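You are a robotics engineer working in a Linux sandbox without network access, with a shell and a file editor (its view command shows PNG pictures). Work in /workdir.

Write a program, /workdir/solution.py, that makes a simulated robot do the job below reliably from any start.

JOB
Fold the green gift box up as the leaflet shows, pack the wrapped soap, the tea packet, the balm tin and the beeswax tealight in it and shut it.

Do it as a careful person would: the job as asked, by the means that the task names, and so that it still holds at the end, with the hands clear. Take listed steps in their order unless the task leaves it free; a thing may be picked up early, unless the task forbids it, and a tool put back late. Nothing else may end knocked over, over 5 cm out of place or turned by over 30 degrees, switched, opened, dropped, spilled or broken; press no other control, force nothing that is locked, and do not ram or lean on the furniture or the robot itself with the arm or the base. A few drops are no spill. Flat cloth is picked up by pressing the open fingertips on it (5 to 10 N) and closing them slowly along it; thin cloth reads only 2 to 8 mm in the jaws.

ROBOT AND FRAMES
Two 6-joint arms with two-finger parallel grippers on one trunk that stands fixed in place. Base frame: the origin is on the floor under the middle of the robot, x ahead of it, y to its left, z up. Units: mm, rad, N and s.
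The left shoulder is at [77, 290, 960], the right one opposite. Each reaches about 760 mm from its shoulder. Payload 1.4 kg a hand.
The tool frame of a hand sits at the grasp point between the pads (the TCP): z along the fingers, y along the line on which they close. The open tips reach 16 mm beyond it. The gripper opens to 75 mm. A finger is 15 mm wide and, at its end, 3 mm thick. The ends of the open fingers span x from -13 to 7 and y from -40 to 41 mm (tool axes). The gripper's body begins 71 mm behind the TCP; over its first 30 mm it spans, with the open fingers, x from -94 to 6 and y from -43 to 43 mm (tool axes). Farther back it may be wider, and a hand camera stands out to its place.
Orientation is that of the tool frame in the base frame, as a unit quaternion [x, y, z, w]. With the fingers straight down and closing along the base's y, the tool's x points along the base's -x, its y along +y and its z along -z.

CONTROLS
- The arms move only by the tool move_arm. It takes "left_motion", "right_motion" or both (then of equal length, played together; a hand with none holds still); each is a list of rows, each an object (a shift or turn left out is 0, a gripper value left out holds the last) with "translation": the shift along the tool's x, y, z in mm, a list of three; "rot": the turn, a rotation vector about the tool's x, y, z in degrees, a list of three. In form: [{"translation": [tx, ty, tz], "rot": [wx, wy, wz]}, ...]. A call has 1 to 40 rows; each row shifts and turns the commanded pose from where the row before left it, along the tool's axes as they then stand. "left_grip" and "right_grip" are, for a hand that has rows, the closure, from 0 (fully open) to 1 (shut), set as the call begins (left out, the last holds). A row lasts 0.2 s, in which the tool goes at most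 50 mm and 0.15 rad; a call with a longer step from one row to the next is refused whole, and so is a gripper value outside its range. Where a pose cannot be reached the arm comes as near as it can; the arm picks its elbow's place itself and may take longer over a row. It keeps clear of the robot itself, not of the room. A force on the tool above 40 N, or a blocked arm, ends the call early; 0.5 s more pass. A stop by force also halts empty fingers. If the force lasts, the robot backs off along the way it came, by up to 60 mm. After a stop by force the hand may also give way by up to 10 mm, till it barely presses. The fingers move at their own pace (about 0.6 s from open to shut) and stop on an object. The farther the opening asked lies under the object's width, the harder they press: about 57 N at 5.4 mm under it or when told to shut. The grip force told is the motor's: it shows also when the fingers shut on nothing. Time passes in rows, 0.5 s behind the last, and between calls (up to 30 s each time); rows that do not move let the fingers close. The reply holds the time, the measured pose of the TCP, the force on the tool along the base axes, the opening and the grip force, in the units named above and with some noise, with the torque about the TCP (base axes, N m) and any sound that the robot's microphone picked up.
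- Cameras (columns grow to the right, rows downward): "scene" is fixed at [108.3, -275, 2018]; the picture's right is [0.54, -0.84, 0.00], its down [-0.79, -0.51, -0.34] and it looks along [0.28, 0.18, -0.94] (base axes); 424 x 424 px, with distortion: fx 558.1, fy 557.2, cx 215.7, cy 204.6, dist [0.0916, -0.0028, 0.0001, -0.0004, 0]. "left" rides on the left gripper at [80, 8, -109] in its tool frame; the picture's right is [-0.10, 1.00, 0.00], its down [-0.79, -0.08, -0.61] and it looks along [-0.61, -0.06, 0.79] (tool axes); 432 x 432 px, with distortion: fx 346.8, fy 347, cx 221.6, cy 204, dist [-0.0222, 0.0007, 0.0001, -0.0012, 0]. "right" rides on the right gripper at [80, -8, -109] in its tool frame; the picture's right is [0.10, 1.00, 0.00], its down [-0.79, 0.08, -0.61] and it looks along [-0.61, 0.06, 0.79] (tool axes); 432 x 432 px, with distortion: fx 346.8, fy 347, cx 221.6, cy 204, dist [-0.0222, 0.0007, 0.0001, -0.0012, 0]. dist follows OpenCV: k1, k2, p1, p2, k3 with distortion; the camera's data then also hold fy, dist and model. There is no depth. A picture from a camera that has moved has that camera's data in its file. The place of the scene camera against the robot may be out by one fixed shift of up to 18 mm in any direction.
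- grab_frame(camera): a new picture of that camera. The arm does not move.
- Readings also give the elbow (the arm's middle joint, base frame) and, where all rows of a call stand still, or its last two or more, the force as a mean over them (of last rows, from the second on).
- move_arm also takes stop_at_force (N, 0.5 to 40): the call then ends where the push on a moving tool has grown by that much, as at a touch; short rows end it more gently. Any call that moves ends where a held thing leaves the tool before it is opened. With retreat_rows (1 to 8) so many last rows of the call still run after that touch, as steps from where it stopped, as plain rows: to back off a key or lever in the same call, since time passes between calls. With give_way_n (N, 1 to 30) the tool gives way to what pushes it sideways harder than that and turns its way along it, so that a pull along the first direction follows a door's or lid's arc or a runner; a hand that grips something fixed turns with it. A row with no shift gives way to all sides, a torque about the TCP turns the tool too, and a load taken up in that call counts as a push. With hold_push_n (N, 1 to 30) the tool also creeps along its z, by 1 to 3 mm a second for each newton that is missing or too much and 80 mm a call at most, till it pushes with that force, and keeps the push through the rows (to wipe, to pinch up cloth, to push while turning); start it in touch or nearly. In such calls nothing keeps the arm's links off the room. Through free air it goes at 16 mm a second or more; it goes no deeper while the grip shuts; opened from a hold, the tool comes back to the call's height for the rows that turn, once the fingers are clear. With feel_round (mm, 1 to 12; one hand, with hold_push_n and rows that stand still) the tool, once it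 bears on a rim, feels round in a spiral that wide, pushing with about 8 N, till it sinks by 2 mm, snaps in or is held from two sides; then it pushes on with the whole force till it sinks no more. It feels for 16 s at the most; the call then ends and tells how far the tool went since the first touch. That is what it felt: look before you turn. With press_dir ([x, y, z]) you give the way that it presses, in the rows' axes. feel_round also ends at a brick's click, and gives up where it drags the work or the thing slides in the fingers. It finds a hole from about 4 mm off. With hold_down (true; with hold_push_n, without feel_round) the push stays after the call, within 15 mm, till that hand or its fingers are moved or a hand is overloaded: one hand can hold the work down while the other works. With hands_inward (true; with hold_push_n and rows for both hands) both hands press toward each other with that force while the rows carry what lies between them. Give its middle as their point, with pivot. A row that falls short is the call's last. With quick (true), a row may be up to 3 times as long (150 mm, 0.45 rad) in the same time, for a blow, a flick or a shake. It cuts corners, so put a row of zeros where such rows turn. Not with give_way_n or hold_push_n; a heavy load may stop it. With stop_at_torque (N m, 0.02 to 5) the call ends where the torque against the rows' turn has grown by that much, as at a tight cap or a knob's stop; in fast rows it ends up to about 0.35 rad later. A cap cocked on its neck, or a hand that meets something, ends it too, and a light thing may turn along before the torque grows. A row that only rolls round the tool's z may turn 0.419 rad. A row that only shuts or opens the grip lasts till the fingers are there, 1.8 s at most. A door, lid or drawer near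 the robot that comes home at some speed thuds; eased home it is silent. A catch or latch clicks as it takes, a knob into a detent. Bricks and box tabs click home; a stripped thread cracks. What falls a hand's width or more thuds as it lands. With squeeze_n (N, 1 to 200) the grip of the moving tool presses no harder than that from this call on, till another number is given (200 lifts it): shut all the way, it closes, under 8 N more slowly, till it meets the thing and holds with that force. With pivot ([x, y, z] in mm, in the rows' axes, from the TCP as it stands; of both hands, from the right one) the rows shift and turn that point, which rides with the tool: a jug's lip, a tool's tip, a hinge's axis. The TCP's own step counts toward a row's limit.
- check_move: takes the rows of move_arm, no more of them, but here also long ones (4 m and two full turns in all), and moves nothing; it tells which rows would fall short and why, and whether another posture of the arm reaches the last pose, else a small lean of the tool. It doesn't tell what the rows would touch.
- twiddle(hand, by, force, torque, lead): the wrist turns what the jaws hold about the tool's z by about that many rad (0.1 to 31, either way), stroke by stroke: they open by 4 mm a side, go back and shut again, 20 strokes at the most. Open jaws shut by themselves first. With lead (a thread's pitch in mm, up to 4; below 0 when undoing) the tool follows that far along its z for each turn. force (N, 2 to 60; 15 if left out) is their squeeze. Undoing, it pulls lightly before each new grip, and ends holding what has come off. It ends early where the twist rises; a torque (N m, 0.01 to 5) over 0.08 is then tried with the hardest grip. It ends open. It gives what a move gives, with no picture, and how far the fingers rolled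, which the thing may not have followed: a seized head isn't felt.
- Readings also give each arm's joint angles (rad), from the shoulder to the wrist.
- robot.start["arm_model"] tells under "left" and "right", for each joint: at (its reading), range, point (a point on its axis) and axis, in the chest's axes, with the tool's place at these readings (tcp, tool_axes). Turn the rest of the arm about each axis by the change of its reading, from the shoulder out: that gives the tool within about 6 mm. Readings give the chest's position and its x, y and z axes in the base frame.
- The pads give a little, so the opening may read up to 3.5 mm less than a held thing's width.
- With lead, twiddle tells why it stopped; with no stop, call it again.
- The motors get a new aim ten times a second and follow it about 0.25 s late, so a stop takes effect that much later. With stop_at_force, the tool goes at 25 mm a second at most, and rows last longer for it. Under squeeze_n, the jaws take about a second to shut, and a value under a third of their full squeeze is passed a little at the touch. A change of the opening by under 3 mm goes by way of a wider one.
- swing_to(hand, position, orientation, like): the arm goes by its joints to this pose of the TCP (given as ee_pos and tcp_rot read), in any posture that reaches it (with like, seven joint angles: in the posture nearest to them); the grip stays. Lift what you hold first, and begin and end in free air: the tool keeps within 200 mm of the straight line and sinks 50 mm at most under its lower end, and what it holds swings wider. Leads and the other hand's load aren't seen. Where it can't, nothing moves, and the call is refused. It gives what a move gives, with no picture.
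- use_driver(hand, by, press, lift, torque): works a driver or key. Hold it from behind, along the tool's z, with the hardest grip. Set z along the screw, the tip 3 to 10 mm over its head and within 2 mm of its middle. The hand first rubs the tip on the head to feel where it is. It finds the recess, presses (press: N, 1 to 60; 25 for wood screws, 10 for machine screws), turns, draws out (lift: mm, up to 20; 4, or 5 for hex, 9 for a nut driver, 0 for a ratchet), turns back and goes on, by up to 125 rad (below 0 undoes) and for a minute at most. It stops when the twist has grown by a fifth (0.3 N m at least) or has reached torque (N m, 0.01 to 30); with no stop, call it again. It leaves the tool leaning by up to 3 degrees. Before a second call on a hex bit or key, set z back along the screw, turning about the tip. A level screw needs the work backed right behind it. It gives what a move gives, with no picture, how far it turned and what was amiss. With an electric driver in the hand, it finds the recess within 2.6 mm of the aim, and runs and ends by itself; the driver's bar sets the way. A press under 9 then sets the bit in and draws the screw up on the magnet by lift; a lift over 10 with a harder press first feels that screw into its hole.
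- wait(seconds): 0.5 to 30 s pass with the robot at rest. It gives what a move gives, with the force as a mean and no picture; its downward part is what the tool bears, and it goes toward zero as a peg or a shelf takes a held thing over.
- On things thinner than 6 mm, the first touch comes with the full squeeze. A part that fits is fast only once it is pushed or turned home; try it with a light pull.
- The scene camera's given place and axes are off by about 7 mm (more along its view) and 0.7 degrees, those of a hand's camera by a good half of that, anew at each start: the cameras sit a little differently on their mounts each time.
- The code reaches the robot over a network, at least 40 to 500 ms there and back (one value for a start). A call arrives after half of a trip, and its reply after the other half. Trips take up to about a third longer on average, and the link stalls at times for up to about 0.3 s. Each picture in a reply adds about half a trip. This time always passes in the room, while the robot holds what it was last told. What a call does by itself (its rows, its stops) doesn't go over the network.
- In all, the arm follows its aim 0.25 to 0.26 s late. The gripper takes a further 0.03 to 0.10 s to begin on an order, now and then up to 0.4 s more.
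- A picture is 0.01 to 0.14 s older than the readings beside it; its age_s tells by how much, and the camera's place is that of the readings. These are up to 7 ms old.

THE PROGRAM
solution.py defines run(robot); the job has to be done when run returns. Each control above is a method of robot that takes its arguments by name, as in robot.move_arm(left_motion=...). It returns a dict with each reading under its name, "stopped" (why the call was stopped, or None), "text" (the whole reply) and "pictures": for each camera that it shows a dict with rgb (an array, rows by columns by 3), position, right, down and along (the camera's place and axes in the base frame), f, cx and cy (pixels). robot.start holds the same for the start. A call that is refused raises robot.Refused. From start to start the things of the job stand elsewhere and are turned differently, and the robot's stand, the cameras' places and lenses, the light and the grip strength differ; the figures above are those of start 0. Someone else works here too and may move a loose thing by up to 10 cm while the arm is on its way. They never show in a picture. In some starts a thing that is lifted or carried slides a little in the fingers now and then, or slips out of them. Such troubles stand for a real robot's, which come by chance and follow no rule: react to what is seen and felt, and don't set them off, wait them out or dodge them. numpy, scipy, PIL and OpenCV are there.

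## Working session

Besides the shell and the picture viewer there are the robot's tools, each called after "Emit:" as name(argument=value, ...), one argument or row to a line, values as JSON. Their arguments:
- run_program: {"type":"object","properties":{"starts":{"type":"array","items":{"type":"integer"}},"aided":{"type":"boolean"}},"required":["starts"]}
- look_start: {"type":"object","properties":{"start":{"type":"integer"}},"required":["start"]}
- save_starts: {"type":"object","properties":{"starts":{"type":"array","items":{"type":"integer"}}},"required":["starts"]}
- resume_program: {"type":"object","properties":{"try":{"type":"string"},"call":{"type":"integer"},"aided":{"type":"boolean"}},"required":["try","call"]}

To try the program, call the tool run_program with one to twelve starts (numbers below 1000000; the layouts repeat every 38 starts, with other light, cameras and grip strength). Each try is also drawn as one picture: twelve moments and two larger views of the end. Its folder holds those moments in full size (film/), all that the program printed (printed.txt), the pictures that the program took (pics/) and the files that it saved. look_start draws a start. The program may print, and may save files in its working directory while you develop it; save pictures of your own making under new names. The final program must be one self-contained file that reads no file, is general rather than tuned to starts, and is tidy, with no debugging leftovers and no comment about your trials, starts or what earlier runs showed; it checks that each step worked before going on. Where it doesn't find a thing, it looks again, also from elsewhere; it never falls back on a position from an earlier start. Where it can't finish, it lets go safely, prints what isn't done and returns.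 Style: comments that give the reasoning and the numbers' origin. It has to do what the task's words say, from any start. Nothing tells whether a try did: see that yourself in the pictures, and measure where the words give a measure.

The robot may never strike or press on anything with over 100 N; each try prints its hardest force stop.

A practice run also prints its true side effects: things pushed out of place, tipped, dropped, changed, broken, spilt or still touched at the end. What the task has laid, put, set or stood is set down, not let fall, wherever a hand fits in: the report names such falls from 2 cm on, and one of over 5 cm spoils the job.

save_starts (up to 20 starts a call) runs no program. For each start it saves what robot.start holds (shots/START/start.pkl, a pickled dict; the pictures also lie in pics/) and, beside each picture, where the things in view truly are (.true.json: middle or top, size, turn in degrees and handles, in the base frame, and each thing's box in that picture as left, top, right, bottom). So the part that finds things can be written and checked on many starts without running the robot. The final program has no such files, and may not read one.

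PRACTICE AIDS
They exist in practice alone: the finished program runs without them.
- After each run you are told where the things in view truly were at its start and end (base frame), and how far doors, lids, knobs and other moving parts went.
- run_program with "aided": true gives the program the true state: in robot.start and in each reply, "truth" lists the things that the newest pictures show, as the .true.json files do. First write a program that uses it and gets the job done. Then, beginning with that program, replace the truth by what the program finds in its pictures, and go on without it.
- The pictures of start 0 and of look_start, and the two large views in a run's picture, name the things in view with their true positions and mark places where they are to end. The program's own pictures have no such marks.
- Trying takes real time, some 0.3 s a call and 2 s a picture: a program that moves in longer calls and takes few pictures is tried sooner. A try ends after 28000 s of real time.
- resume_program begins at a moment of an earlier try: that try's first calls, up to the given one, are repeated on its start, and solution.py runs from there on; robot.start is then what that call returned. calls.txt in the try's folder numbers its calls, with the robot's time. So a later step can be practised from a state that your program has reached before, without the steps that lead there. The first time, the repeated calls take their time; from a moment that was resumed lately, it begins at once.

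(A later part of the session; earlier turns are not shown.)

```bash
cd /workdir; cat src/h_plan.py; sed -n 1,250p src/i_fold.py
```

```text
# ---------------------------------------------------------------- choosing how to do a step

AMPLE = 15.0  # mm of clearance beyond which more is no better
# A plan's score is the worth of its tightest clearance, less its costs. Above GOOD
# only the safety margins are touched; under WORST the hands would meet something.
GOOD, WORST = -9.0, -22.0
Plan = namedtuple('Plan', 'score hand way other_way balls')
NO_PLAN = Plan(-40.0, None, None, None, None)


def worth(margin):
    """What a clearance counts for; eating into the safety margins counts three times."""
    return np.minimum(margin, AMPLE) + 2 * np.minimum(margin, 0)


class Part:
    """One hand's part in a step: the ways to do it, each with a cost and key poses in the box's frame.

    The hand is to keep clear of the cloud, and to be able to press down with `need` (N).
    """

    def __init__(self, ways, costs, keys, opening, cloud, need=None, shortlist=40):
        self.ways, self.costs, self.opening, self.shortlist = ways, np.array(costs), opening, shortlist
        self.p, self.axes = (np.array([[getattr(pose, field) for pose in row] for row in keys]) for field in ('p', 'axes'))
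        self.need = None if need is None else np.broadcast_to(need, len(ways))
        balls = np.vstack([hand_balls('left', opening)[~ENDS], hand_balls('right', opening)[8]])
        centres = balls[:, :3] @ np.swapaxes(self.axes, -1, -2) + self.p[..., None, :]
        gaps = np.minimum(centres[..., 2] - 3, cKDTree(cloud).query(centres, distance_upper_bound=52)[0] - 2)
        self.margins = (gaps - balls[:, 3]).min((1, 2))

    def reach(self, rig, hand, boxes, ways):
        """Poses, joints, margins and costs of some ways with the box at these places, as far as the arm alone tells."""
        p = np.concatenate([box.p + self.p[ways] @ box.axes.T for box in boxes], 1)
        axes = np.concatenate([box.axes @ self.axes[ways] for box in boxes], 1)
        _, slack, points, joint_axes = rig.arms[hand].solve(p, axes)
        margins, costs = np.minimum(self.margins[ways], (slack.min(1) - 0.08) * 120), self.costs[ways]
        if self.need is not None:
            tips = p + axes @ TIP
            margins = np.minimum(margins, rig.room.inside(tips).min(1) - 5)
            costs = costs + 40 * np.maximum(0, 1 - strongest_press(tips, points, joint_axes).min(1) / self.need[ways])
        return p, axes, points, margins, costs

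    def rate(self, rig, hand, boxes, gifts):
        """The most promising ways, with their margins, costs and balls."""
        ways = np.nonzero(self.margins > -8)[0]
        p, axes, points, margins, costs = self.reach(rig, hand, boxes, ways)
        best = np.argsort(costs - worth(margins))
        best = best[margins[best] > -8][:self.shortlist]
        balls = rig.arms[hand].balls(p[best], axes[best], points[best], self.opening)
        margins = np.minimum(margins[best], rig.clearance(balls, gifts).min(1))
        return [self.ways[k] for k in ways[best]], margins, costs[best], balls


def low_corner(axes):
    """x of that corner of a fingertip which meets a level surface first."""
    return -5 * np.clip(axes[2, 0] / 0.1, -1, 1)


# How a holding hand may lean, toward which heading, and rolled by how much.
STANCES = list(product((10, 18, 25, 32, 40, 48), range(0, 360, 30), (0, 45, -45, 90, -90)))
STANCE_AXES = [pointing_down(*stance) for stance in STANCES]


def holding(spots, cloud, shortlist=300):
    """The part of a hand that presses the card down, on one of some spots given as (need, x, y, z)."""
    ways = [(spot[1:], k) for spot in spots for k in range(len(STANCES))]
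    needs = np.repeat([spot[0] for spot in spots], len(STANCES))
    costs = 0.05 * np.array([STANCES[k][0] for _, k in ways]) + 40 * np.maximum(0, 1 - Hold.FORCE / needs)
    keys = [[Pose((x, y, z + lift), STANCE_AXES[k]) for lift in (0, 50)] for (x, y, z), k in ways]
    return Part(ways, costs, keys, 0, cloud, np.minimum(needs, Hold.FORCE), shortlist)


class Hold(Hand):
    """A hand that presses the card on the table with its shut fingertips."""

    FORCE = 20.0

    def __init__(self, rig, name, way):
        super().__init__(rig, name, rig.box)
        self.spot, self.axes, self.force = np.array(way[0], float), STANCE_AXES[way[1]], self.FORCE
        self.corner = np.array([low_corner(self.axes), 0, 16])

    def pose(self, height, share=0):
        return Pose(self.spot + EZ * height, self.axes, self.corner, -EZ * self.force * share)

    def landing(self):
        return [self.pose(height) for height in (38, 26, 16, 10, 6, 3, 0, -2)]

    def press(self):
        poses = self.landing()
        while True:
            try:
                return self.play(poses + [self.pose(0, share) for share in blend(0, 1, 5)])
            except Stopped:  # the arm counts as blocked a little sooner in some postures
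                poses, self.force = [], 0.8 * self.force
                if self.force < 10:
                    raise

    def release(self):
        self.play([self.pose(0, share) for share in (0.6, 0.3, 0)] + [self.pose(height) for height in (10, 30, 50, 70)])


class Step:
    """Something done to the box by a working hand, mostly with the other one's help.

    A step is laid out in the box's own frame, so it can be tried for size wherever the box may stand.
    """

    help = None  # the other hand's part
    meetings = {0: slice(None), 1: 0}  # for key poses of the helper, those of the worker that must clear them
    footing = ()  # places that must have the table under them

    def __init__(self, box, name):
        self.box, self.name, self.label = Box(ZERO, 0, box.angles), name, type(self).__name__ + ' ' + name

    def mismatch(self, way, other_ways):
        """Cost of combining a way with each of the helper's."""
        return 0

    def stands(self, rig, box):
        return all(rig.room.inside(box.at(*point)) > 0 for point in self.footing)

    def plan(self, rig, boxes, gifts, floor=NO_PLAN.score):
        """The best pair of ways above a floor, with the box at these places. Ways tried before count less."""
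        best = NO_PLAN._replace(score=floor)
        for hand in HANDS * self.stands(rig, boxes[0]):
            ways, margins, costs, balls = self.work.rate(rig, hand, boxes, gifts)
            costs = costs + [5 * rig.tried[self.label, hand, way] for way in ways]
            helper = None
            for k in np.argsort(costs - worth(margins)):
                if worth(margins[k]) - costs[k] <= best.score:
                    break
                if not self.help:
                    best = Plan(worth(margins[k]) - costs[k], hand, ways[k], None, balls[k])
                    break
                helper = helper or self.help.rate(rig, OTHER[hand], boxes, gifts)
                other_ways, other_margins, other_costs, other_balls = helper
                if not other_ways:
                    break
                cost = costs[k] + other_costs + self.mismatch(ways[k], other_ways)
                margin = np.minimum(other_margins, margins[k])
                order = np.argsort(cost - worth(margin))
                for some in np.split(order, range(20, len(order), 20)):
                    if worth(margin[some[0]]) - cost[some[0]] <= best.score:
                        break
                    # The robot stops arms that come within about 30 mm of each other.
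                    gaps = [self.gaps(other_balls[some, theirs], balls[k, own]) - 30 for theirs, own in self.meetings.items()]
                    scores = worth(np.minimum(margin[some], np.min(gaps, 0))) - cost[some]
                    if scores.max() > best.score:
                        j = some[scores.argmax()]
                        best = Plan(scores.max(), hand, ways[k], other_ways[j], np.vstack([balls[k], other_balls[j]]))
        return best if best.hand else NO_PLAN

    @staticmethod
    def gaps(sets, balls):
        """Gap between some balls and each of several sets. Neighbours overlap, so every other ball will do."""
        sets, balls = sets[..., ::2, :], balls[..., ::2, :].reshape(-1, 4)
        nearest = (cdist(sets[..., :3].reshape(-1, 3), balls[:, :3]) - balls[:, 3]).min(1)
        return (nearest.reshape(len(sets), -1) - sets[..., 3]).min(1)

    def take_up(self, rig, plan, hover, opening):
        """Bring the hands over their places, look once more, and have the helper hold the card down."""
        other = OTHER[plan.hand]
        waiting = Hold(rig, other, plan.other_way).pose(50).within(rig.box) if self.help else HOME[other]
        rig.travel({plan.hand: hover.within(rig.box), other: waiting}, {plan.hand: opening, other: 0})
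        confirm_box(rig, plan.hand)
        hold = self.help and Hold(rig, other, plan.other_way)
        if hold:
            hold.press()
        return Hand(rig, plan.hand, rig.box), hold

# ---------------------------------------------------------------- folding

# A crease that has been bent to an angle springs back to 0.62 of what lay beyond 13 degrees.
# So each panel is folded well past the upright, and then stands by itself.
def rest_angle(bent_to):
    return 0.62 * (bent_to - 13)


# For each kind of panel: its length from the crease, the moment at which that
# crease yields (N mm), and where along the crease a hand may work.
FOLDS = {'side': (49.6, 170, (0, -35, 35)), 'wing': (42, 150, (0, -15, 15)), 'flap': (41.5, 200, (0, -35, 35)),
         'top': (55.3, 220, (0,)), 'front': (50.5, 230, (0,))}
FLIPS = (1, -1)  # the two ways round that the hand can be


def straddle(out, flip, lean, tilt):
    """Fingers down and closing along `out`; lean turns the tool about that line, tilt lifts the outer finger."""
    upright = np.column_stack([cross(EZ, flip * out), flip * out, -EZ])
    return turn(cross(out, EZ) * tilt * DEG) @ turn(out * lean * DEG) @ upright


def hold_spots(box, name):
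    """Where the card can be held down while a panel is worked, as (need, x, y, z).

    The need (N) keeps the box from sliding, at a friction of 0.5, and from lifting behind the finger.
    """
    if name.startswith('wing'):
        spots = [(18, -32 * PANELS[name][2][0], y) for y in (140, 165, 195, 225)]
    elif name.startswith('side'):
        spots = [(18, x, y) for x in (-45, 0, 45) for y in (-50, 0, 50)] + [(23, 0, 95), (23, 0, -95)]
    elif name == 'top':
        spots = [(15, 0, 0), (15, 0, 25), (18, 0, 95), (20, 0, 140)]
    elif name == 'front':
        spots = [(15, x, y) for x in (-35, 0, 35) for y in (-10, 5, 20)]
    elif name == 'inner':
        spots = [(14, 0, 30), (18, 0, 95), (19, 0, 110)]
    elif name == 'back':
        spots = [(1100 / (69 + y), x, y) for x in (-20, 0, 20) for y in (-20, -5, 10)]
    elif is_locked(box):
        return [(10, x, -65, 53) for x in (-50, 0, 50)] + [(10, x, -20, CARD) for x in (-40, 40)]
    else:
        spots = [(10, 0, y) for y in (10, 95, -95, 170, 220)]
    return [(*spot, CARD) for spot in spots if lies_flat(box, spot[2])]


def lies_flat(box, y):
    """Whether the card's middle strip lies on the table at y."""
    return all(box.angles[name] < 6 for name, beyond in (('front', y < -69), ('back', y > 69), ('lid', y > 118)) if beyond)


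def is_locked(box):
    return box.angles['front'] > 82 and box.bend('top') > 160


class PanelStep(Step):
    """A step that turns a panel about a crease that lies on the table."""

    def __init__(self, box, name):
        super().__init__(box, name)
        self.length, self.moment, self.spots = FOLDS[name.rstrip('+-')]
        self.crease, self.out, self.along = self.box.crease(name)
        self.start = self.box.bend(name)

    def axes_and_corner(self, flip, lean, tilt):
        return straddle(self.out, flip, lean, tilt), low_corner(straddle(self.out, flip, lean, 0))


class Lever(PanelStep):
    """Lever a flat panel up with one hand: one fingertip pins the card, the other grips the panel's edge and rises."""

    def __init__(self, box, name):
        super().__init__(box, name)
        self.opening, play = (75, 4.5) if self.length > 45 else (70, 6.5)
        self.pin = self.crease * [1, 1, 0] - self.out * (self.opening + 1.5 - self.length * cos(self.start) - play)
        self.result = {name: 53 if name == 'flap' else 20}
        self.footing = [self.pin]
        ways = list(product(self.spots, FLIPS, (0, 15, -15, 25, -25, 35, -35)))
        keys = [[self.pose(way, 0), self.pose(way, 28, opening=62), self.pose(way, 0, 50)] for way in ways]
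        self.work = Part(ways, [0.1 * abs(lean) + 0.05 * abs(spot) for spot, _, lean in ways], keys, 70,
                         self.box.cloud([name]), need=24)

    def pose(self, way, tilt, height=0, force=0, opening=None):
        spot, flip, lean = way
        axes, corner = self.axes_and_corner(flip, lean, tilt)
        point = [corner, -flip * ((opening or self.opening) / 2 + 1.5), 16]
        return Pose(self.pin + self.along * spot + EZ * (CARD + height), axes, point, -EZ * force)

    def perform(self, rig, plan):
        way = plan.way
        level = -np.arcsin(CARD / self.opening) / DEG - 0.3  # both tips down: one on the card, one on the table
        hand, _ = self.take_up(rig, plan, self.pose(way, level, 50), self.opening)
        hand.glide(self.pose(way, level, 8))
        hand.settle(self.pose(way, level, 6))
        state = (level, 24, self.opening)  # tilt, force, opening
        hand.play([self.pose(way, level, height) for height in (4, 2, 0, -2, -3)]
                  + [self.pose(way, level, 0, 24 * share) for share in (0.25, 0.5, 0.75, 1, 1)])

        def rock(tilt, force=24, opening=None, grip=None, pace=3, **options):
            nonlocal state
            goal = (tilt, force, opening or hand.arm.opening)
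            steps = blend(state, goal, int(max(3, abs(tilt - state[0]) / pace)))
            hand.play([self.pose(way, tilt, 0, force, opening) for tilt, force, opening in steps], grip, **options)
            state = goal
            dbg_at(rig, 'rock %.0f op %.1f' % (tilt, hand.arm.opening), self.name)  #DBG

        # Take the weight off the outer finger, or friction keeps it from closing.
        for _ in range(4):
            pin = self.pose(way, level).point + [0, way[1] * 1.5, 0]
            lever = hand.arm.where(ZERO) - hand.arm.where(pin)
            if (hand.arm.torque + cross(lever, hand.arm.force) / 1000) @ rig.box.axes @ self.along < 0.6:
                break
            level += 0.5
            rock(level)
        # Each stroke takes the panel a little farther.
        for stroke, top in enumerate((22, 28, 28, 28)):
            rock(level, opening=hand.arm.opening - 6, grip=0, squeeze_n=13)
            rock(level)
            rock(top)
            slipped = hand.arm.opening < self.length - 6
            state = (top, 24, hand.arm.opening)
            rock(top, opening=self.opening, grip=self.opening, squeeze_n=200)
            if slipped or stroke == 3:
                break
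            rock(level, 20, pace=4)
            crept = hand.where(self.pose(way, level).point) - self.pose(way, level).place
            self.pin = self.pin + 0.7 * crept * [1, 1, 0]
        hand.play([self.pose(way, top, 0, 24 * share) for share in (0.6, 0.3, 0)]
                  + [self.pose(way, top, height) for height in (10, 30, 50, 70)])


class Overfold(PanelStep):
    """Push a panel up and over with the shut fingertips, while the other hand holds the card down."""

    def __init__(self, box, name, end):
        super().__init__(box, name)
        self.end, self.flat = end, self.start < 7
        self.depth = min(11, self.length * sin(self.start) - 1)  # of the fingertips below the panel's edge
        self.before = self.tip(self.start, self.depth) + [14, 1]
        kin = ['front', 'top', 'inner', 'tab+', 'tab-'] if name in ('top', 'front') else [name]
        self.result = {name: rest_angle(end)}
        if name == 'top':
            self.result = {'front': box.angles['front'], 'top': rest_angle(end), 'inner': 0}
        elif name == 'front':
            self.result['top'] = 72
        elif name.startswith('side'):  # its ears catch on the base as it goes over
            self.result.update({ear + name[-1]: box.angles[ear + name[-1]] or -15 for ear in ('front ear', 'back ear')})
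        if self.start < 20:
            self.footing = [self.crease + self.out * (self.length + 20) + self.along * spot for spot in self.spots]
        angles = [self.start, max(self.start, 60), min(100, end), end]
        ways = list(product(self.spots, FLIPS, (0, 15, -15, 30, -30), (-10, -3, 4, 10) if self.flat else (-20, -10, -3, 6)))
        places = [self.before + [0, 50], self.before] + [self.tip(angle, self.depth) for angle in angles[1:]]
        self.work = Part(ways, [0.04 * abs(spot) + 0.1 * abs(lean) + 0.2 * abs(tilt + 5) for spot, _, lean, tilt in ways],
                         [[self.pose(way, place) for place in places] for way in ways], 0, self.box.cloud(kin), shortlist=60)
        self.help = holding(hold_spots(box, name), np.vstack([self.box.bent({name: angle}).cloud() for angle in angles]))

    def tip(self, angle, depth):
        """Where the fingertips are, out from the crease and above it, with the panel at an angle."""
        if angle <= 90:
            return np.array([self.length * cos(angle) + 1, self.length * sin(angle) - depth])
        return (self.length - 11) * np.array([cos(angle - 2.5), sin(angle - 2.5)])

    def pose(self, way, place, force=ZERO):
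        spot, flip, lean, tilt = way
        axes, corner = self.axes_and_corner(flip, lean, tilt)
        return Pose(self.crease + self.along * spot + self.out * place[0] + EZ * place[1], axes, [corner, -2 * flip, 16], force)

    def slant(self, way, spots):
        """How far the line from a hold to the panel's edge runs askew."""
        line = self.crease + self.along * way[0] + self.out * self.length - spots
        return line @ self.along / (line @ self.out)

    def mismatch(self, way, other_ways):
        # The box swivels about a hold that is out of line with the push.
        return 60 * np.maximum(0, np.abs(self.slant(way, np.array([spot for spot, _ in other_ways]))) - 0.12)

    def perform(self, rig, plan):
        way, start, depth = plan.way, self.start, self.depth
        lift = self.moment / self.length
        outward = self.out + self.along * self.slant(way, np.array(plan.other_way[0]))

        def radial(angle):
            return outward * cos(angle) + EZ * sin(angle)

        hand, hold = self.take_up(rig, plan, self.pose(way, self.before + [0, 50]), 0)
        hand.glide(self.pose(way, self.before + [0, 4]))
        hand.settle(self.pose(way, self.before + [0, 3]), 2.5)
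        if self.flat:
            if not any(self.raise_edge(hand, way, radial) for _ in range(3)):
                raise Trouble('the fingers slip off the edge of the ' + self.name)
            start, depth = 13, self.length * sin(13) - 1

        def push(angle):
            force = radial(angle + 90) * lift * min(1, (angle - start) / 20) - radial(angle) * 4.5 * np.clip((85 - angle) / 45, 0, 1)
            return self.pose(way, self.tip(angle, depth), force)

        hand.glide(self.pose(way, self.tip(start, depth)), 5)
        poses = [self.pose(way, self.tip(start, depth), -self.out * force) for force in (1.5, 3, 4.5, 4.5)]
        angle = start
        for goal in sorted({min(goal, self.end) for goal in (65, 100, 130, 180) if goal > start}):
            hand.play(poses + [push(a) for a in blend(angle, goal, int((goal - angle) / 7) + 1)])
            angle, poses = goal, []
            if angle > 70:
                hand.settle(push(angle), *((1.5, 5) if angle == self.end else (4, 1)))
            dbg_at(rig, 'push %d %s' % (angle, hand.where(push(angle).point) - push(angle).place), self.name)  #DBG
        # Follow the panel back as it springs, so that it does not flick the box about.
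        hand.untrim()
        hand.play([self.pose(way, self.tip(angle - back, depth), radial(angle - back + 90) * lift * max(0, 1 - back / 50))
                   for back in range(5, 70, 10)]
                  + [self.pose(way, self.tip(angle - 70, depth) + [8, height]) for height in (20, 45)])
        hold.release()

    def raise_edge(self, hand, way, radial):
        """Press on a flat panel's edge, and take it up by friction until it stays open enough to get under."""
        length, top = self.length, 55 if self.name == 'top' else 40
        lift = self.moment / length
        squeeze = max(6.5, lift / 0.7 + 1)  # the pads hold on card at a friction of about 0.8

        def tip():
            offset = hand.where(self.pose(way, ZERO).point) - self.crease
            return np.array([offset @ self.out, offset[2]])

        approach = ((10, 0), (7, 1), (4, 2), (1, 2), (1, 4), (1, squeeze), (1, squeeze))
        hand.play([self.pose(way, [length + 10, z]) for z in (1, -1, -3)]
                  + [self.pose(way, [length + gap, -1.5], -EZ * 4 - radial(0) * force) for gap, force in approach])
        felt = np.array([tip()[0] - length - 1, 0])  # where the edge truly is
        hand.play([self.pose(way, self.tip(angle, 1.5) + felt, radial(angle + 90) * lift * min(1, angle / 12) - radial(angle) * squeeze)
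                   for angle in [*range(0, top + 1, 4), top]])
        on_arc = abs(np.linalg.norm(tip() - felt) - length) < 6
        dbg_at(hand.rig, 'edge %.1f lifted %s %s' % (felt[0], tip() - felt, on_arc), self.name)  #DBG
        edge = self.tip(top, 1.5)
        away = self.pose(way, edge + [22, 0])
        hand.play([self.pose(way, edge + felt, radial(top + 90) * lift * f - radial(top) * squeeze * f * f) for f in (0.6, 0.3, 0)]
                  + [self.pose(way, edge + [10, 0]), away] + away.line_to(self.pose(way, [length + 12, 3]), 10))
        hand.settle(self.pose(way, [length + 12, 2]), 2)
        return on_arc


class FoldEar(Step):
    """Pinch an ear of a standing side from above, and swing it in about its upright crease."""

    def __init__(self, box, name, end):
        super().__init__(box, name)
        self.side, self.start, self.end = PANELS[name][0], box.angles[name], end
        self.result = {self.side: box.angles[self.side], name: rest_angle(end - 3)}
        angles = np.linspace(self.start, end, 6)
        ways = list(product(FLIPS, (0, 12, 24, 36, -12, -24), (-30, 10, 25)))
        keys = [[self.pose(way, self.start, 50), *(self.pose(way, angle) for angle in angles), self.pose(way, 85, 50)] for way in ways]
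        self.work = Part(ways, [0.1 * abs(lean) + 0.1 * max(ahead - self.start, 0) for _, lean, ahead in ways],
                         keys, 20, self.box.cloud([name]))
```

```bash
cd /workdir; sed -n 251,510p src/i_fold.py; cat src/j_shift.py
```

```text
        self.help = holding(hold_spots(box, name), np.vstack([self.box.bent({name: angle}).cloud() for angle in angles]))

    def pose(self, way, angle, back=0):
        """lean is within the ear's plane; to spare the wrist's range, the hand may begin turned ahead of the ear."""
        flip, lean, ahead = way
        up, out = EX * PANELS[self.side][2][0], EY * PANELS[self.name][2][1]
        axes, origin = self.box.bent({self.side: 88, self.name: angle}).frame(self.name)
        fingers, across = -(up * cos(lean) + out * sin(lean)), flip * (out * cos(lean) - up * sin(lean))
        tool = spin(up[0] * out[1] * max(ahead - angle, 0)) @ axes @ np.column_stack([across, cross(fingers, across), fingers])
        pinch = up * 116 + out * (111 if flip > 0 else 102) + EZ * CARD / 2
        return Pose(origin + axes @ pinch - tool[:, 2] * back, tool)

    def perform(self, rig, plan):
        way, angle = plan.way, self.start
        hand, hold = self.take_up(rig, plan, self.pose(way, angle, 50), 45)
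        hand.settle(self.pose(way, angle, 35), 3)
        hand.glide(self.pose(way, angle), 10)
        hand.settle(self.pose(way, angle), 2)
        hand.play([self.pose(way, angle)] * 4, 0, squeeze_n=40)
        dbg_at(rig, 'pinched %.1f' % hand.arm.opening, self.name)  #DBG
        if not 1 < hand.arm.opening < 6:
            raise Trouble('the %s is not in the fingers' % self.name)
        for goal in (45, 90, self.end):
            if goal > angle + 10:
                hand.play([self.pose(way, a) for a in blend(angle, goal, int((goal - angle) / 6) + 1)])
                angle = goal
                hand.settle(self.pose(way, angle), 3, 2 if angle == self.end else 1)
        dbg_at(rig, 'swung', self.name, self.side)  #DBG
        hand.untrim()
        hand.play([self.pose(way, a) for a in np.arange(angle - 6, 87, -6)])
        hand.play([self.pose(way, 88, back) for back in (0, 0, 0, 10, 25, 45, 60)], 22, squeeze_n=200)
        hold.release()


class RollIn(PanelStep):
    """Stand the front wall up, roll the inner wall down over the ears, and squeeze its tabs into the slots.

    One open hand does it all: its outer finger backs the front wall, its inner one works the inner wall.
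    """

    LOCKED = {'side+': 90, 'side-': 90, 'front ear+': 90, 'front ear-': 90, 'front': 89, 'top': 88, 'inner': 92}

    def __init__(self, box):
        super().__init__(box, 'front')
        self.result = self.LOCKED
        self.before = self.tip(self.start) + [24, 0]
        ways = list(product(FLIPS, (0, 15, -15, 25, -25)))
        places = [self.before + [0, 70], self.before, self.tip(self.start), self.tip(60), self.tip(90)]
        keys = [[self.pose(way, place) for place in places] + [self.pose(way, [2, 12], 0)] for way in ways]
        self.work = Part(ways, [0.1 * abs(lean) for _, lean in ways], keys, 50, self.box.cloud(family('front')))
        self.help = holding(hold_spots(box, 'inner'), self.box.cloud())

    def tip(self, angle):
        """The outer fingertip against the front wall, a little under its top."""
        height = np.interp(angle, [min(self.start, 80), 90], [self.length * sin(min(self.start, 60)) - 8, 38])
        return np.array([(height * cos(angle) + 1.5) / sin(angle), height])

    def pose(self, way, place, tilt=33, opening=JAWS, force=ZERO):
        axes, corner = self.axes_and_corner(*way, -tilt)
        return Pose(self.crease + self.out * place[0] + EZ * place[1], axes, [corner, way[0] * opening / 2, 16], force)

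    def perform(self, rig, plan):
        way, out = plan.way, self.out

        def push(angle):
            share = (angle - self.start) / max(90 - self.start, 1)
            return self.pose(way, self.tip(angle), force=(-out - EZ * (angle - self.start) / 100) * 6.5 * share)

        def inner_tip():
            return hand.where([0, -way[0] * hand.arm.opening / 2, 16])[2] - self.crease[2]

        hand, hold = self.take_up(rig, plan, self.pose(way, self.before + [0, 70]), JAWS)
        hand.glide(self.pose(way, self.before))
        hand.settle(self.pose(way, self.before), 2.5)
        hand.glide(self.pose(way, self.tip(self.start)), 5)
        hand.play([push(angle) for angle in blend(self.start, 90, 8)])
        hand.settle(push(90), 2)
        dbg_at(rig, 'upright', 'front', 'top', 'inner', 'front ear+', 'front ear-', 'side+', 'side-')  #DBG
        # With the jaws at 36 mm the inner finger lies on the inner wall, with leverage to spare.
        width, height = 36, self.tip(90)[1]
        hand.play([self.pose(way, [1, height], 33, JAWS + (width - JAWS) * f, -out * 6.5 - EZ * 2) for f in (0.2, 0.55, 0.9, 1, 1)], width)
        if hand.arm.opening > width + 4:
            raise Trouble('the inner wall has caught between the fingers')
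        hand.untrim()
        force, tilt, last = 3, 33, inner_tip()
        for _ in range(14):
            force, tilt = min(force + 2.5, 20), max(0, tilt - 8)
            aim = np.clip(last - 12 - width * sin(tilt), 12, height)
            hand.play([self.pose(way, [1, aim], tilt, width, -out * 3 - EZ * force)] * 3)
            force -= 2.5 * (inner_tip() < last - 4)  # no harder while it gives
            last = inner_tip()
            dbg_at(rig, 'down %.0f N tip %.0f' % (force, last), 'front', 'top', 'inner', 'front ear+', 'front ear-')  #DBG
            if last < 17:
                break
        else:
            raise Trouble('the inner wall does not go down')
        # The two walls together are 9 mm thick.
        hand.play([self.pose(way, [1.5, 12], 0, width + (9 - width) * f) for f in (0.15, 0.4, 0.65, 0.9, 1, 1, 1)], 0, squeeze_n=25)
        hand.play([self.pose(way, [1.5, 12], 0, 9)] * 4, 0, squeeze_n=200)
        dbg_at(rig, 'squeezed %.1f' % hand.arm.opening, 'front', 'top', 'inner')  #DBG
        hand.play([self.pose(way, [1.5 + 8 * f, 12], 0, 9 + 16 * f) for f in (0.5, 1, 1)], 25)
        dbg_at(rig, 'opened', 'front', 'top', 'inner')  #DBG
        hand.play([self.pose(way, [9.5, z], 0, 25) for z in (25, 45, 70, 90)])
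        hold.release()


LEANS = list(product(FLIPS, (0, 15, -15, 30, -30)))


def outside(box, name, y, **angles):
    """The middle of a panel's outer face at y of the blank, with these creases bent."""
    return box.bent(angles).on(name, [0, y, -1])


class StandBack(Step):
    """Lift the lid by its flap, go under it with the shut fingers, and push the back wall upright."""

    def __init__(self, box):
        super().__init__(box, 'back')
        self.back, self.lid = box.angles['back'], box.angles['lid']
        self.flat = self.back + self.lid < 14
        self.result = {'back': 42, 'lid': 5}
        keys = [[self.under(way, 0, 90), self.under(way, 0), self.under(way, 0.5), self.under(way, 1)]
                + [self.at_flap(way, 0, 40), self.at_flap(way, 1)] * self.flat for way in LEANS]
        self.work = Part(LEANS, [0.1 * abs(lean) for _, lean in LEANS], keys, 0, self.box.cloud(family('back')))
        self.help = holding(hold_spots(box, 'back'), np.vstack([self.box.bent(self.raised(f)).cloud() for f in (0, 0.5, 1)]))

    def raised(self, f):
        back, lid = (10, 8) if self.flat else (self.back, self.lid)
        return {'back': back + (93 - back) * f, 'lid': lid + (20 - lid) * min(1, 2 * f)}

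    def under(self, way, f, away=0, force=ZERO):
        place = outside(self.box, 'lid', 165 - 25 * min(1, 2 * f), **self.raised(f)) + (EY + 0.1 * EZ) * away
        return Pose(place, straddle(EY, *way, 10 * f - 62), force=force)

    def at_flap(self, way, f, away=0, force=ZERO):
        place = outside(self.box, 'flap', 256, back=self.back + (32 - self.back) * f, lid=self.lid + (20 - self.lid) * f)
        return Pose(place + EY * away, straddle(EY, *way, -55), force=force)

    def perform(self, rig, plan):
        way = plan.way
        first = self.at_flap(way, 0, 45) if self.flat else self.under(way, 0, 160)
        hand, hold = self.take_up(rig, plan, first.moved(EZ * 50), 0)
        hand.glide(first)
        if self.flat:
            def lifting(f):
                along, up = EY * cos(52 * f) + EZ * sin(52 * f), EZ * cos(52 * f) - EY * sin(52 * f)
                return self.at_flap(way, f, 0, up * 1.5 * min(1, 4 * f) - along * 3.5)

            # Once lifted, the lid stays some 25 mm off the table at its end.
            hand.settle(self.at_flap(way, 0, 40), 2.5)
            hand.glide(self.at_flap(way, 0), 8)
            hand.play([lifting(f) for f in [*np.linspace(0, 1, 14), 1, 1]])
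            dbg_at(rig, 'lifted', 'back', 'lid', 'flap')  #DBG
            hand.play([lifting(f) for f in (0.85, 0.7, 0.55, 0.45)] + [self.at_flap(way, 0.4, away) for away in (10, 25, 45)])
            hand.glide(self.under(way, 0, 125))
            dbg_at(rig, 'behind', 'back', 'lid', 'flap')  #DBG

        def push(f):
            return self.under(way, f, 0, (EZ * (1 - f) - EY * (0.3 + f)) * 3)

        hand.glide(self.under(way, 0, 70))
        hand.play([self.under(way, 0.25 * f, (70 + 30 * f) * (1 - f)) for f in np.linspace(0, 1, 9)]
                  + [push(f) for f in blend(0.25, 1, 14)])
        hand.settle(push(1), 3, 2)
        dbg_at(rig, 'up', 'back', 'lid', 'flap')  #DBG
        hand.untrim()
        hand.play([self.under(way, f) for f in (0.85, 0.7, 0.55, 0.45)] + [self.under(way, 0.4, away) for away in (20, 45, 70, 100)])
        hold.release()


class Shut(Step):
    """One open hand brings the lid over from behind; the other braces the box and tucks the flap in."""

    meetings = {0: 3, 1: 4}

    def __init__(self, box):
        super().__init__(box, 'lid')
        self.back, self.lid, self.flap = (box.angles[name] for name in ('back', 'lid', 'flap'))
        self.result = {'back': 90, 'lid': 92, 'flap': 86}
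        costs, cloud = [0.2 * abs(lean) for _, lean in LEANS], ZERO[None]
        self.work = Part(LEANS, costs, [[self.behind(way, self.back, self.lid, 85, 48, away=away) for away in (50, 0)]
                                        + [self.behind(way, 90, 15, 85, 48)] + [self.astride(way, lid) for lid in (63, 76, 90)]
                                        for way in LEANS], JAWS, cloud)
        self.help = Part(LEANS, costs, [[self.tuck(way, *key) for key in ((-55, 58, 4), (-53, 40, 12), (-71, 45, 35), (-105, 80, 0))]
                                        for way in LEANS], 0, cloud)

    def behind(self, way, back, lid, reach, tilt, forward=0, down=0, brace=0, away=0):
        """The upper fingertip on the lid, reach mm from its crease; the lower one may push the back wall with brace."""
        place = outside(self.box, 'lid', 118 + reach, back=back, lid=lid) + (EY + 0.3 * EZ) * away
        return Pose(place, straddle(EY, *way, -tilt), [0, -way[0] * 38.5, 16], -EY * forward - EZ * down,
                    (np.array([0, way[0] * 37.5, 16]), -EY * brace))

    def astride(self, way, lid, down=3.5, brace=0):
        """The upper fingertip on the lid, and the lower one behind the upright back wall, 39 mm up."""
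        def span(reach):
            return outside(self.box, 'lid', 118 + reach, back=90, lid=lid) - [0, 71, 39]

        reach = brentq(lambda r: np.linalg.norm(span(r)) - 76, 40, 90)
        return self.behind(way, 90, lid, reach, np.arctan2(span(reach)[2], -span(reach)[1]) / DEG, 0, down, brace)

    def tuck(self, way, y, z, tilt, push=0, down=0):
        return Pose([0, y, z], straddle(EY, *way, tilt), [0, way[0] * 3, 16], EY * push - EZ * down)

    def flap_edge(self, flap):
        """y and z for fingertips that reach 12 mm below the flap's edge, with the lid at 63 degrees."""
        return outside(self.box, 'flap', 287.5, back=90, lid=63, flap=flap)[1:] - [0, 12]

    def perform(self, rig, plan):
        way, front = plan.way, plan.other_way
        start = self.behind(way, self.back, self.lid, 85, 48, away=50)
        goals = {plan.hand: start.moved(EZ * 20), OTHER[plan.hand]: self.tuck(front, -100, 80, 35)}
        rig.travel({name: goal.within(rig.box) for name, goal in goals.items()}, {plan.hand: JAWS, OTHER[plan.hand]: 0})
        confirm_box(rig, OTHER[plan.hand])
        closer, tucker = (Hand(rig, name, rig.box) for name in goals)

        def both(steps):
            play_together(dict(zip((closer, tucker), zip(*steps))))
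            dbg_at(rig, 'upper %s tuck %s' % (closer.where([0, -way[0] * 38.5, 16])[1:], tucker.where([0, front[0] * 3, 16])[1:]), 'back', 'lid', 'flap')  #DBG

        def folding(flap):
            force, f = min(6, 2 + (flap - self.flap) / 7), (flap - self.flap) / (108 - self.flap)
            return self.astride(way, 63, 3, force), self.tuck(front, *self.flap_edge(flap), 4 * f, force)

        tucker.glide(self.tuck(front, -76, 45, 35))
        tucker.settle(self.tuck(front, -72, 45, 35), 2)
        closer.glide(self.behind(way, self.back, self.lid, 85, 48))
        # The back wall comes up against the ears, and then the lid folds over; the front is braced meanwhile.
        both([(self.behind(way, back, lid, 85, 48, 1.5 * f, 1.5 * f), self.tuck(front, -71, 45, 35, f))
              for back, lid, f in blend((self.back, self.lid, 0), (90, 15, 1), 10)])
        both([(self.behind(way, 90, lid, reach, tilt, 2, down), self.tuck(front, -71, 45, 35, 2))
              for lid, reach, tilt, down in blend((15, 85, 48, 2), (42, 72, 42, 3.5), 7)])
        tucker.untrim()
        both([(self.behind(way, 90, 42, 72, 42, forward, 3.5), self.tuck(front, y, z, tilt))
              for forward, y, z, tilt in blend((1, -71, 45, 35), (0, -115, 70, 25), 4)])
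        both([(self.astride(way, lid), self.tuck(front, -115, z, tilt)) for lid, z, tilt in blend((45, 70, 25), (63, 80, 0), 6)])
        # With the lid at 63 degrees, the flap's edge clears the front wall as it is folded under.
        y, z = self.flap_edge(self.flap)
        settle_together({closer: self.astride(way, 63), tucker: self.tuck(front, y - 12, z, 0)}, 2, 3)
        both([(self.astride(way, 63, 3.5, force), self.tuck(front, y - gap, z, 0, force)) for gap, force in ((8, 0), (4, 0), (0, 1), (0, 2))])
        both([folding(flap) for flap in blend(self.flap, (self.flap + 108) / 2, 5)])
        both([folding(flap) for flap in blend((self.flap + 108) / 2, 108, 5)])
        settle_together(dict(zip((closer, tucker), folding(108))), 2, 3)
        # The fingers guide the flap down behind the front wall, and slip out as the lid comes home.
        both([(self.astride(way, lid, down, 5), self.tuck(front, y, z, tilt, 5, 1))
              for lid, down, y, z, tilt in blend((63, 3, *self.flap_edge(108), 4), (75, 7, -52, 36, 12), 7)])
        both([(self.astride(way, lid, down, force), self.tuck(front, y, z, 12, force))
              for lid, down, force, y, z in blend((75, 9, 5, -52, 36), (82, 13, 2, -57, 50), 5)])
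        both([(self.astride(way, lid, 13, force), self.tuck(front, y, z, 12))
              for lid, force, y, z in blend((82, 2, -57, 50), (86, 0, -100, 90), 5)])
        closer.untrim()
        closer.play([self.astride(way, 90, down) for down in (12, 13, 13, 13)])
        closer.play([self.astride(way, 90, down) for down in (10, 5, 0)]
                    + [self.astride(way, 90).moved((EZ + EY / 3) * z) for z in (5, 12, 25, 45, 70, 100)])

# ---------------------------------------------------------------- shifting the box

def between(start, goal, f):
    return Box(start.p + (goal.p - start.p) * f, start.yaw + wrap(goal.yaw - start.yaw) * f, start.angles)


def stages(start, goal, count=3):
    return [between(start, goal, f) for f in np.linspace(0, 1, count)]


def shift_of(start, goal):
    """The farthest that either end of the box moves (mm)."""
    return max(np.linalg.norm(goal.at(0, y, 0) - start.at(0, y, 0)) for y in (-100, 230))


class Drag(Step):
    """Slide the card along with shut fingertips pressed on it: the pads hold better than the table does.

    Two hands can turn it too. One hand alone, near the middle, only draws it along.
    """

    FORCE = 8.0
    meetings = {0: 0, 1: 1, 2: 2, 4: 4}

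    def __init__(self, box, hands):
        super().__init__(box, 'box')

        def pressing(rows, shortlist):
            spots = [(self.FORCE, x, y, CARD) for x in (-45, 0, 45) for y in rows if lies_flat(box, y)]
            return holding(spots, self.box.cloud(), shortlist)

        self.work = pressing((150, 190, 225) if hands == 2 else (20, 95), 30)
        self.help = pressing((-95, -30, 20), 100) if hands == 2 else None

    def perform(self, rig, plan, goal):
        holds = [Hold(rig, name, way) for name, way in ((plan.hand, plan.way), (OTHER[plan.hand], plan.other_way)) if way]
        rig.travel({**HOME, **{hold.name: hold.pose(50).within(rig.box) for hold in holds}}, dict.fromkeys(HANDS, 0))
        confirm_box(rig, plan.hand)
        start, leads = rig.box, {hold: ZERO for hold in holds}

        def spot(hold, f):
            return between(start, goal, f).at(*hold.spot)

        def play(steps):
            def pose(hold, f, height, press, pull):
                friction = unit(spot(hold, f + 0.01) - spot(hold, f) + 1e-9) * 0.5 * self.FORCE
                return Pose(spot(hold, f) + EZ * height + leads[hold] * pull, between(start, goal, f).axes @ hold.axes,
                            hold.corner, friction * pull - EZ * self.FORCE * press)

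            rig.run({hold.name: [hold.arm.target(pose(hold, *step)) for step in steps] for hold in holds})

        def misses(f):
            return np.array([spot(hold, f) - hold.arm.where(hold.corner) for hold in holds]) * [1, 1, 0]

        play([(0, height, 0, 0) for height in (38, 26, 16, 10, 6, 3, 0, -2)] + [(0, 0, press, 0) for press in (0.4, 0.8, 1)])
        at_first = misses(0)
        marks = blend(0, 1, int(shift_of(start, goal) / 7) + 2)
        for part in np.split(marks, range(10, len(marks), 10)) + [[1, 1, 1]] * 3:
            play([(f, 0, 1, 1) for f in part])
            behind = misses(part[-1]) - at_first
            dbg('  drag %.2f' % part[-1], *behind[:, :2])  #DBG
            if part[-1] == 1 and np.abs(behind).max() < 5:
                break
            leads = {hold: np.clip(leads[hold] + 0.7 * miss, -30, 30) for hold, miss in zip(holds, behind)}
        play([(1, 0, share, share ** 2) for share in (0.7, 0.4, 0.1)] + [(1, height, 0, 0) for height in (10, 30, 50, 70)])


class Tow(Step):
    """Once the front wall is locked it is stiff enough to be a handle."""

    def __init__(self, box):
        super().__init__(box, 'box')
        ways = list(product((0, -35, 35), FLIPS, (0, 15, -15, 30, -30)))
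        self.work = Part(ways, [0.05 * abs(x) + 0.1 * abs(lean) for x, _, lean in ways],
                         [[self.pose(way, lift) for lift in (0, 60)] for way in ways], 30, self.box.cloud(family('front')))

    def pose(self, way, lift=0):
        return Pose([way[0], -65, 30 + lift], straddle(EY, *way[1:], 0))

    def perform(self, rig, plan, goal):
        hand, _ = self.take_up(rig, plan, self.pose(plan.way, 60), 30)
        grip, start = self.pose(plan.way), rig.box
        hand.settle(self.pose(plan.way, 45), 2.5)
        hand.glide(grip, 8)
        hand.settle(grip, 2)
        hand.play([grip] * 6, 0, squeeze_n=30)
        if not 4 < hand.arm.opening < 14:
            raise Trouble('the front wall is not in the fingers')
        hand = Hand(rig, plan.hand)
        hand.play([grip.within(box) for box in stages(start, goal, int(shift_of(start, goal) / 10) + 3)])
        hand.frame = goal
        hand.settle(grip, 3, 2)
        hand.play([self.pose(plan.way, lift) for lift in (0, 0, 0, 10, 25, 45, 65)], 30, squeeze_n=200)


def box_clearance(rig, boxes):
    """Room (mm) between the box at these places and the other things on the table."""
    cloud = Box(ZERO, 0, boxes[0].angles).cloud()
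    return min(rig.room.distance(box.p + cloud @ box.axes.T).min() for box in boxes)


def ground_of(boxes):
    """Points of the box that are low enough to meet a gift, at all these places."""
    cloud = Box(ZERO, 0, boxes[0].angles).cloud()
    return np.vstack([box.p + cloud[cloud[:, 2] < 25] @ box.axes.T for box in boxes])


def gifts_in_the_way(rig, start, goal):
    """Loose gifts that the box would sweep along, or that would lie too near it at the goal."""
    sweep, there = ground_of(stages(start, goal, 7)[1:]), ground_of([goal])
    return [gift for gift in loose_gifts(rig)
            if gift.side_distance(sweep).min() < 12 or gift.side_distance(there).min() < 30]


def best_place(rig, steps, floor):
    """The place for the box that suits the next step, and as many as may be of those after it.

    Each step that can be done there saves a shift of the box, and counts 8; a gift
    that has to make room costs 4. Gives the place and the next step's score.
    """
    box, facing = rig.box, 180 * round(rig.box.yaw / 180)
    least = min(20, box_clearance(rig, [box]))
    places = [Box((x, y), facing + yaw, box.angles)
              for x in np.arange(max(rig.room.near + 45, 310), 570, 30) for y in range(-300, 301, 50)
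              for yaw in range(-30, 31, 15)]
    places = [place for place in places if abs(place.at(0, 80, 0)[1]) < 210
              and box_clearance(rig, [place]) >= 20 and box_clearance(rig, stages(box, place, 5)) >= least - 5]
    scores = {place: steps[0].plan(rig, [place], [], floor).score for place in places}
    values = {place: score - 0.01 * shift_of(box, place) - 4 * len(gifts_in_the_way(rig, box, place))
              for place, score in scores.items() if score > floor}
    if not values:
        return box, NO_PLAN.score
    going = [place for place in values if scores[place] > GOOD + 2]
    for step in steps[1:]:
        going = sorted(going, key=values.get, reverse=True)[:40]
        later = {place: step.plan(rig, [place], [], GOOD + 2).score for place in going}
        going = [place for place in going if later[place] > GOOD + 2]
        for place in going:
            values[place] += 8 + 0.3 * min(later[place], 4)
    place = max(values, key=values.get)
    dbg('best place', place.p[:2], place.yaw, '%.0f value %.0f' % (scores[place], values[place]), 'of', len(places), len(values))  #DBG
    return place, scores[place]


def shift_box(rig, goal):
    """Take the box to a place, in as few pulls as the arms' reach allows."""
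    for _ in range(4):
        for gift in gifts_in_the_way(rig, rig.box, goal):
            park(rig, gift.name, ground_of(stages(rig.box, goal, 7)))
        box = rig.box
        if is_locked(box):
            options = [(Tow(box), goal, 0)]
        else:
            options = [(Drag(box, 2), goal, 0), (Drag(box, 1), Box(goal.p, box.yaw, box.angles), 14)]
        pulls = [(step, between(box, end, f), cost + 20 * (1 - f)) for step, end, cost in options for f in (1, 0.6, 0.3)]
        pulls = [(step.plan(rig, stages(box, end), loose_gifts(rig)), step, end, cost) for step, end, cost in pulls
                 if shift_of(box, end) > 15 and box_clearance(rig, [end]) > min(10, box_clearance(rig, [box]))]
        plan, step, end, _ = max(pulls, key=lambda pull: pull[0].score - pull[3], default=(NO_PLAN,) * 4)
        dbg('shift', plan[:4], 'to', getattr(end, 'p', 0), getattr(end, 'yaw', 0))  #DBG
        if plan.score < WORST:
            raise Trouble('there is no way to shift the box')
        step.perform(rig, plan, end)
        rig.box = end
        check_box(rig)
        if shift_of(rig.box, goal) < 25:
            return
```

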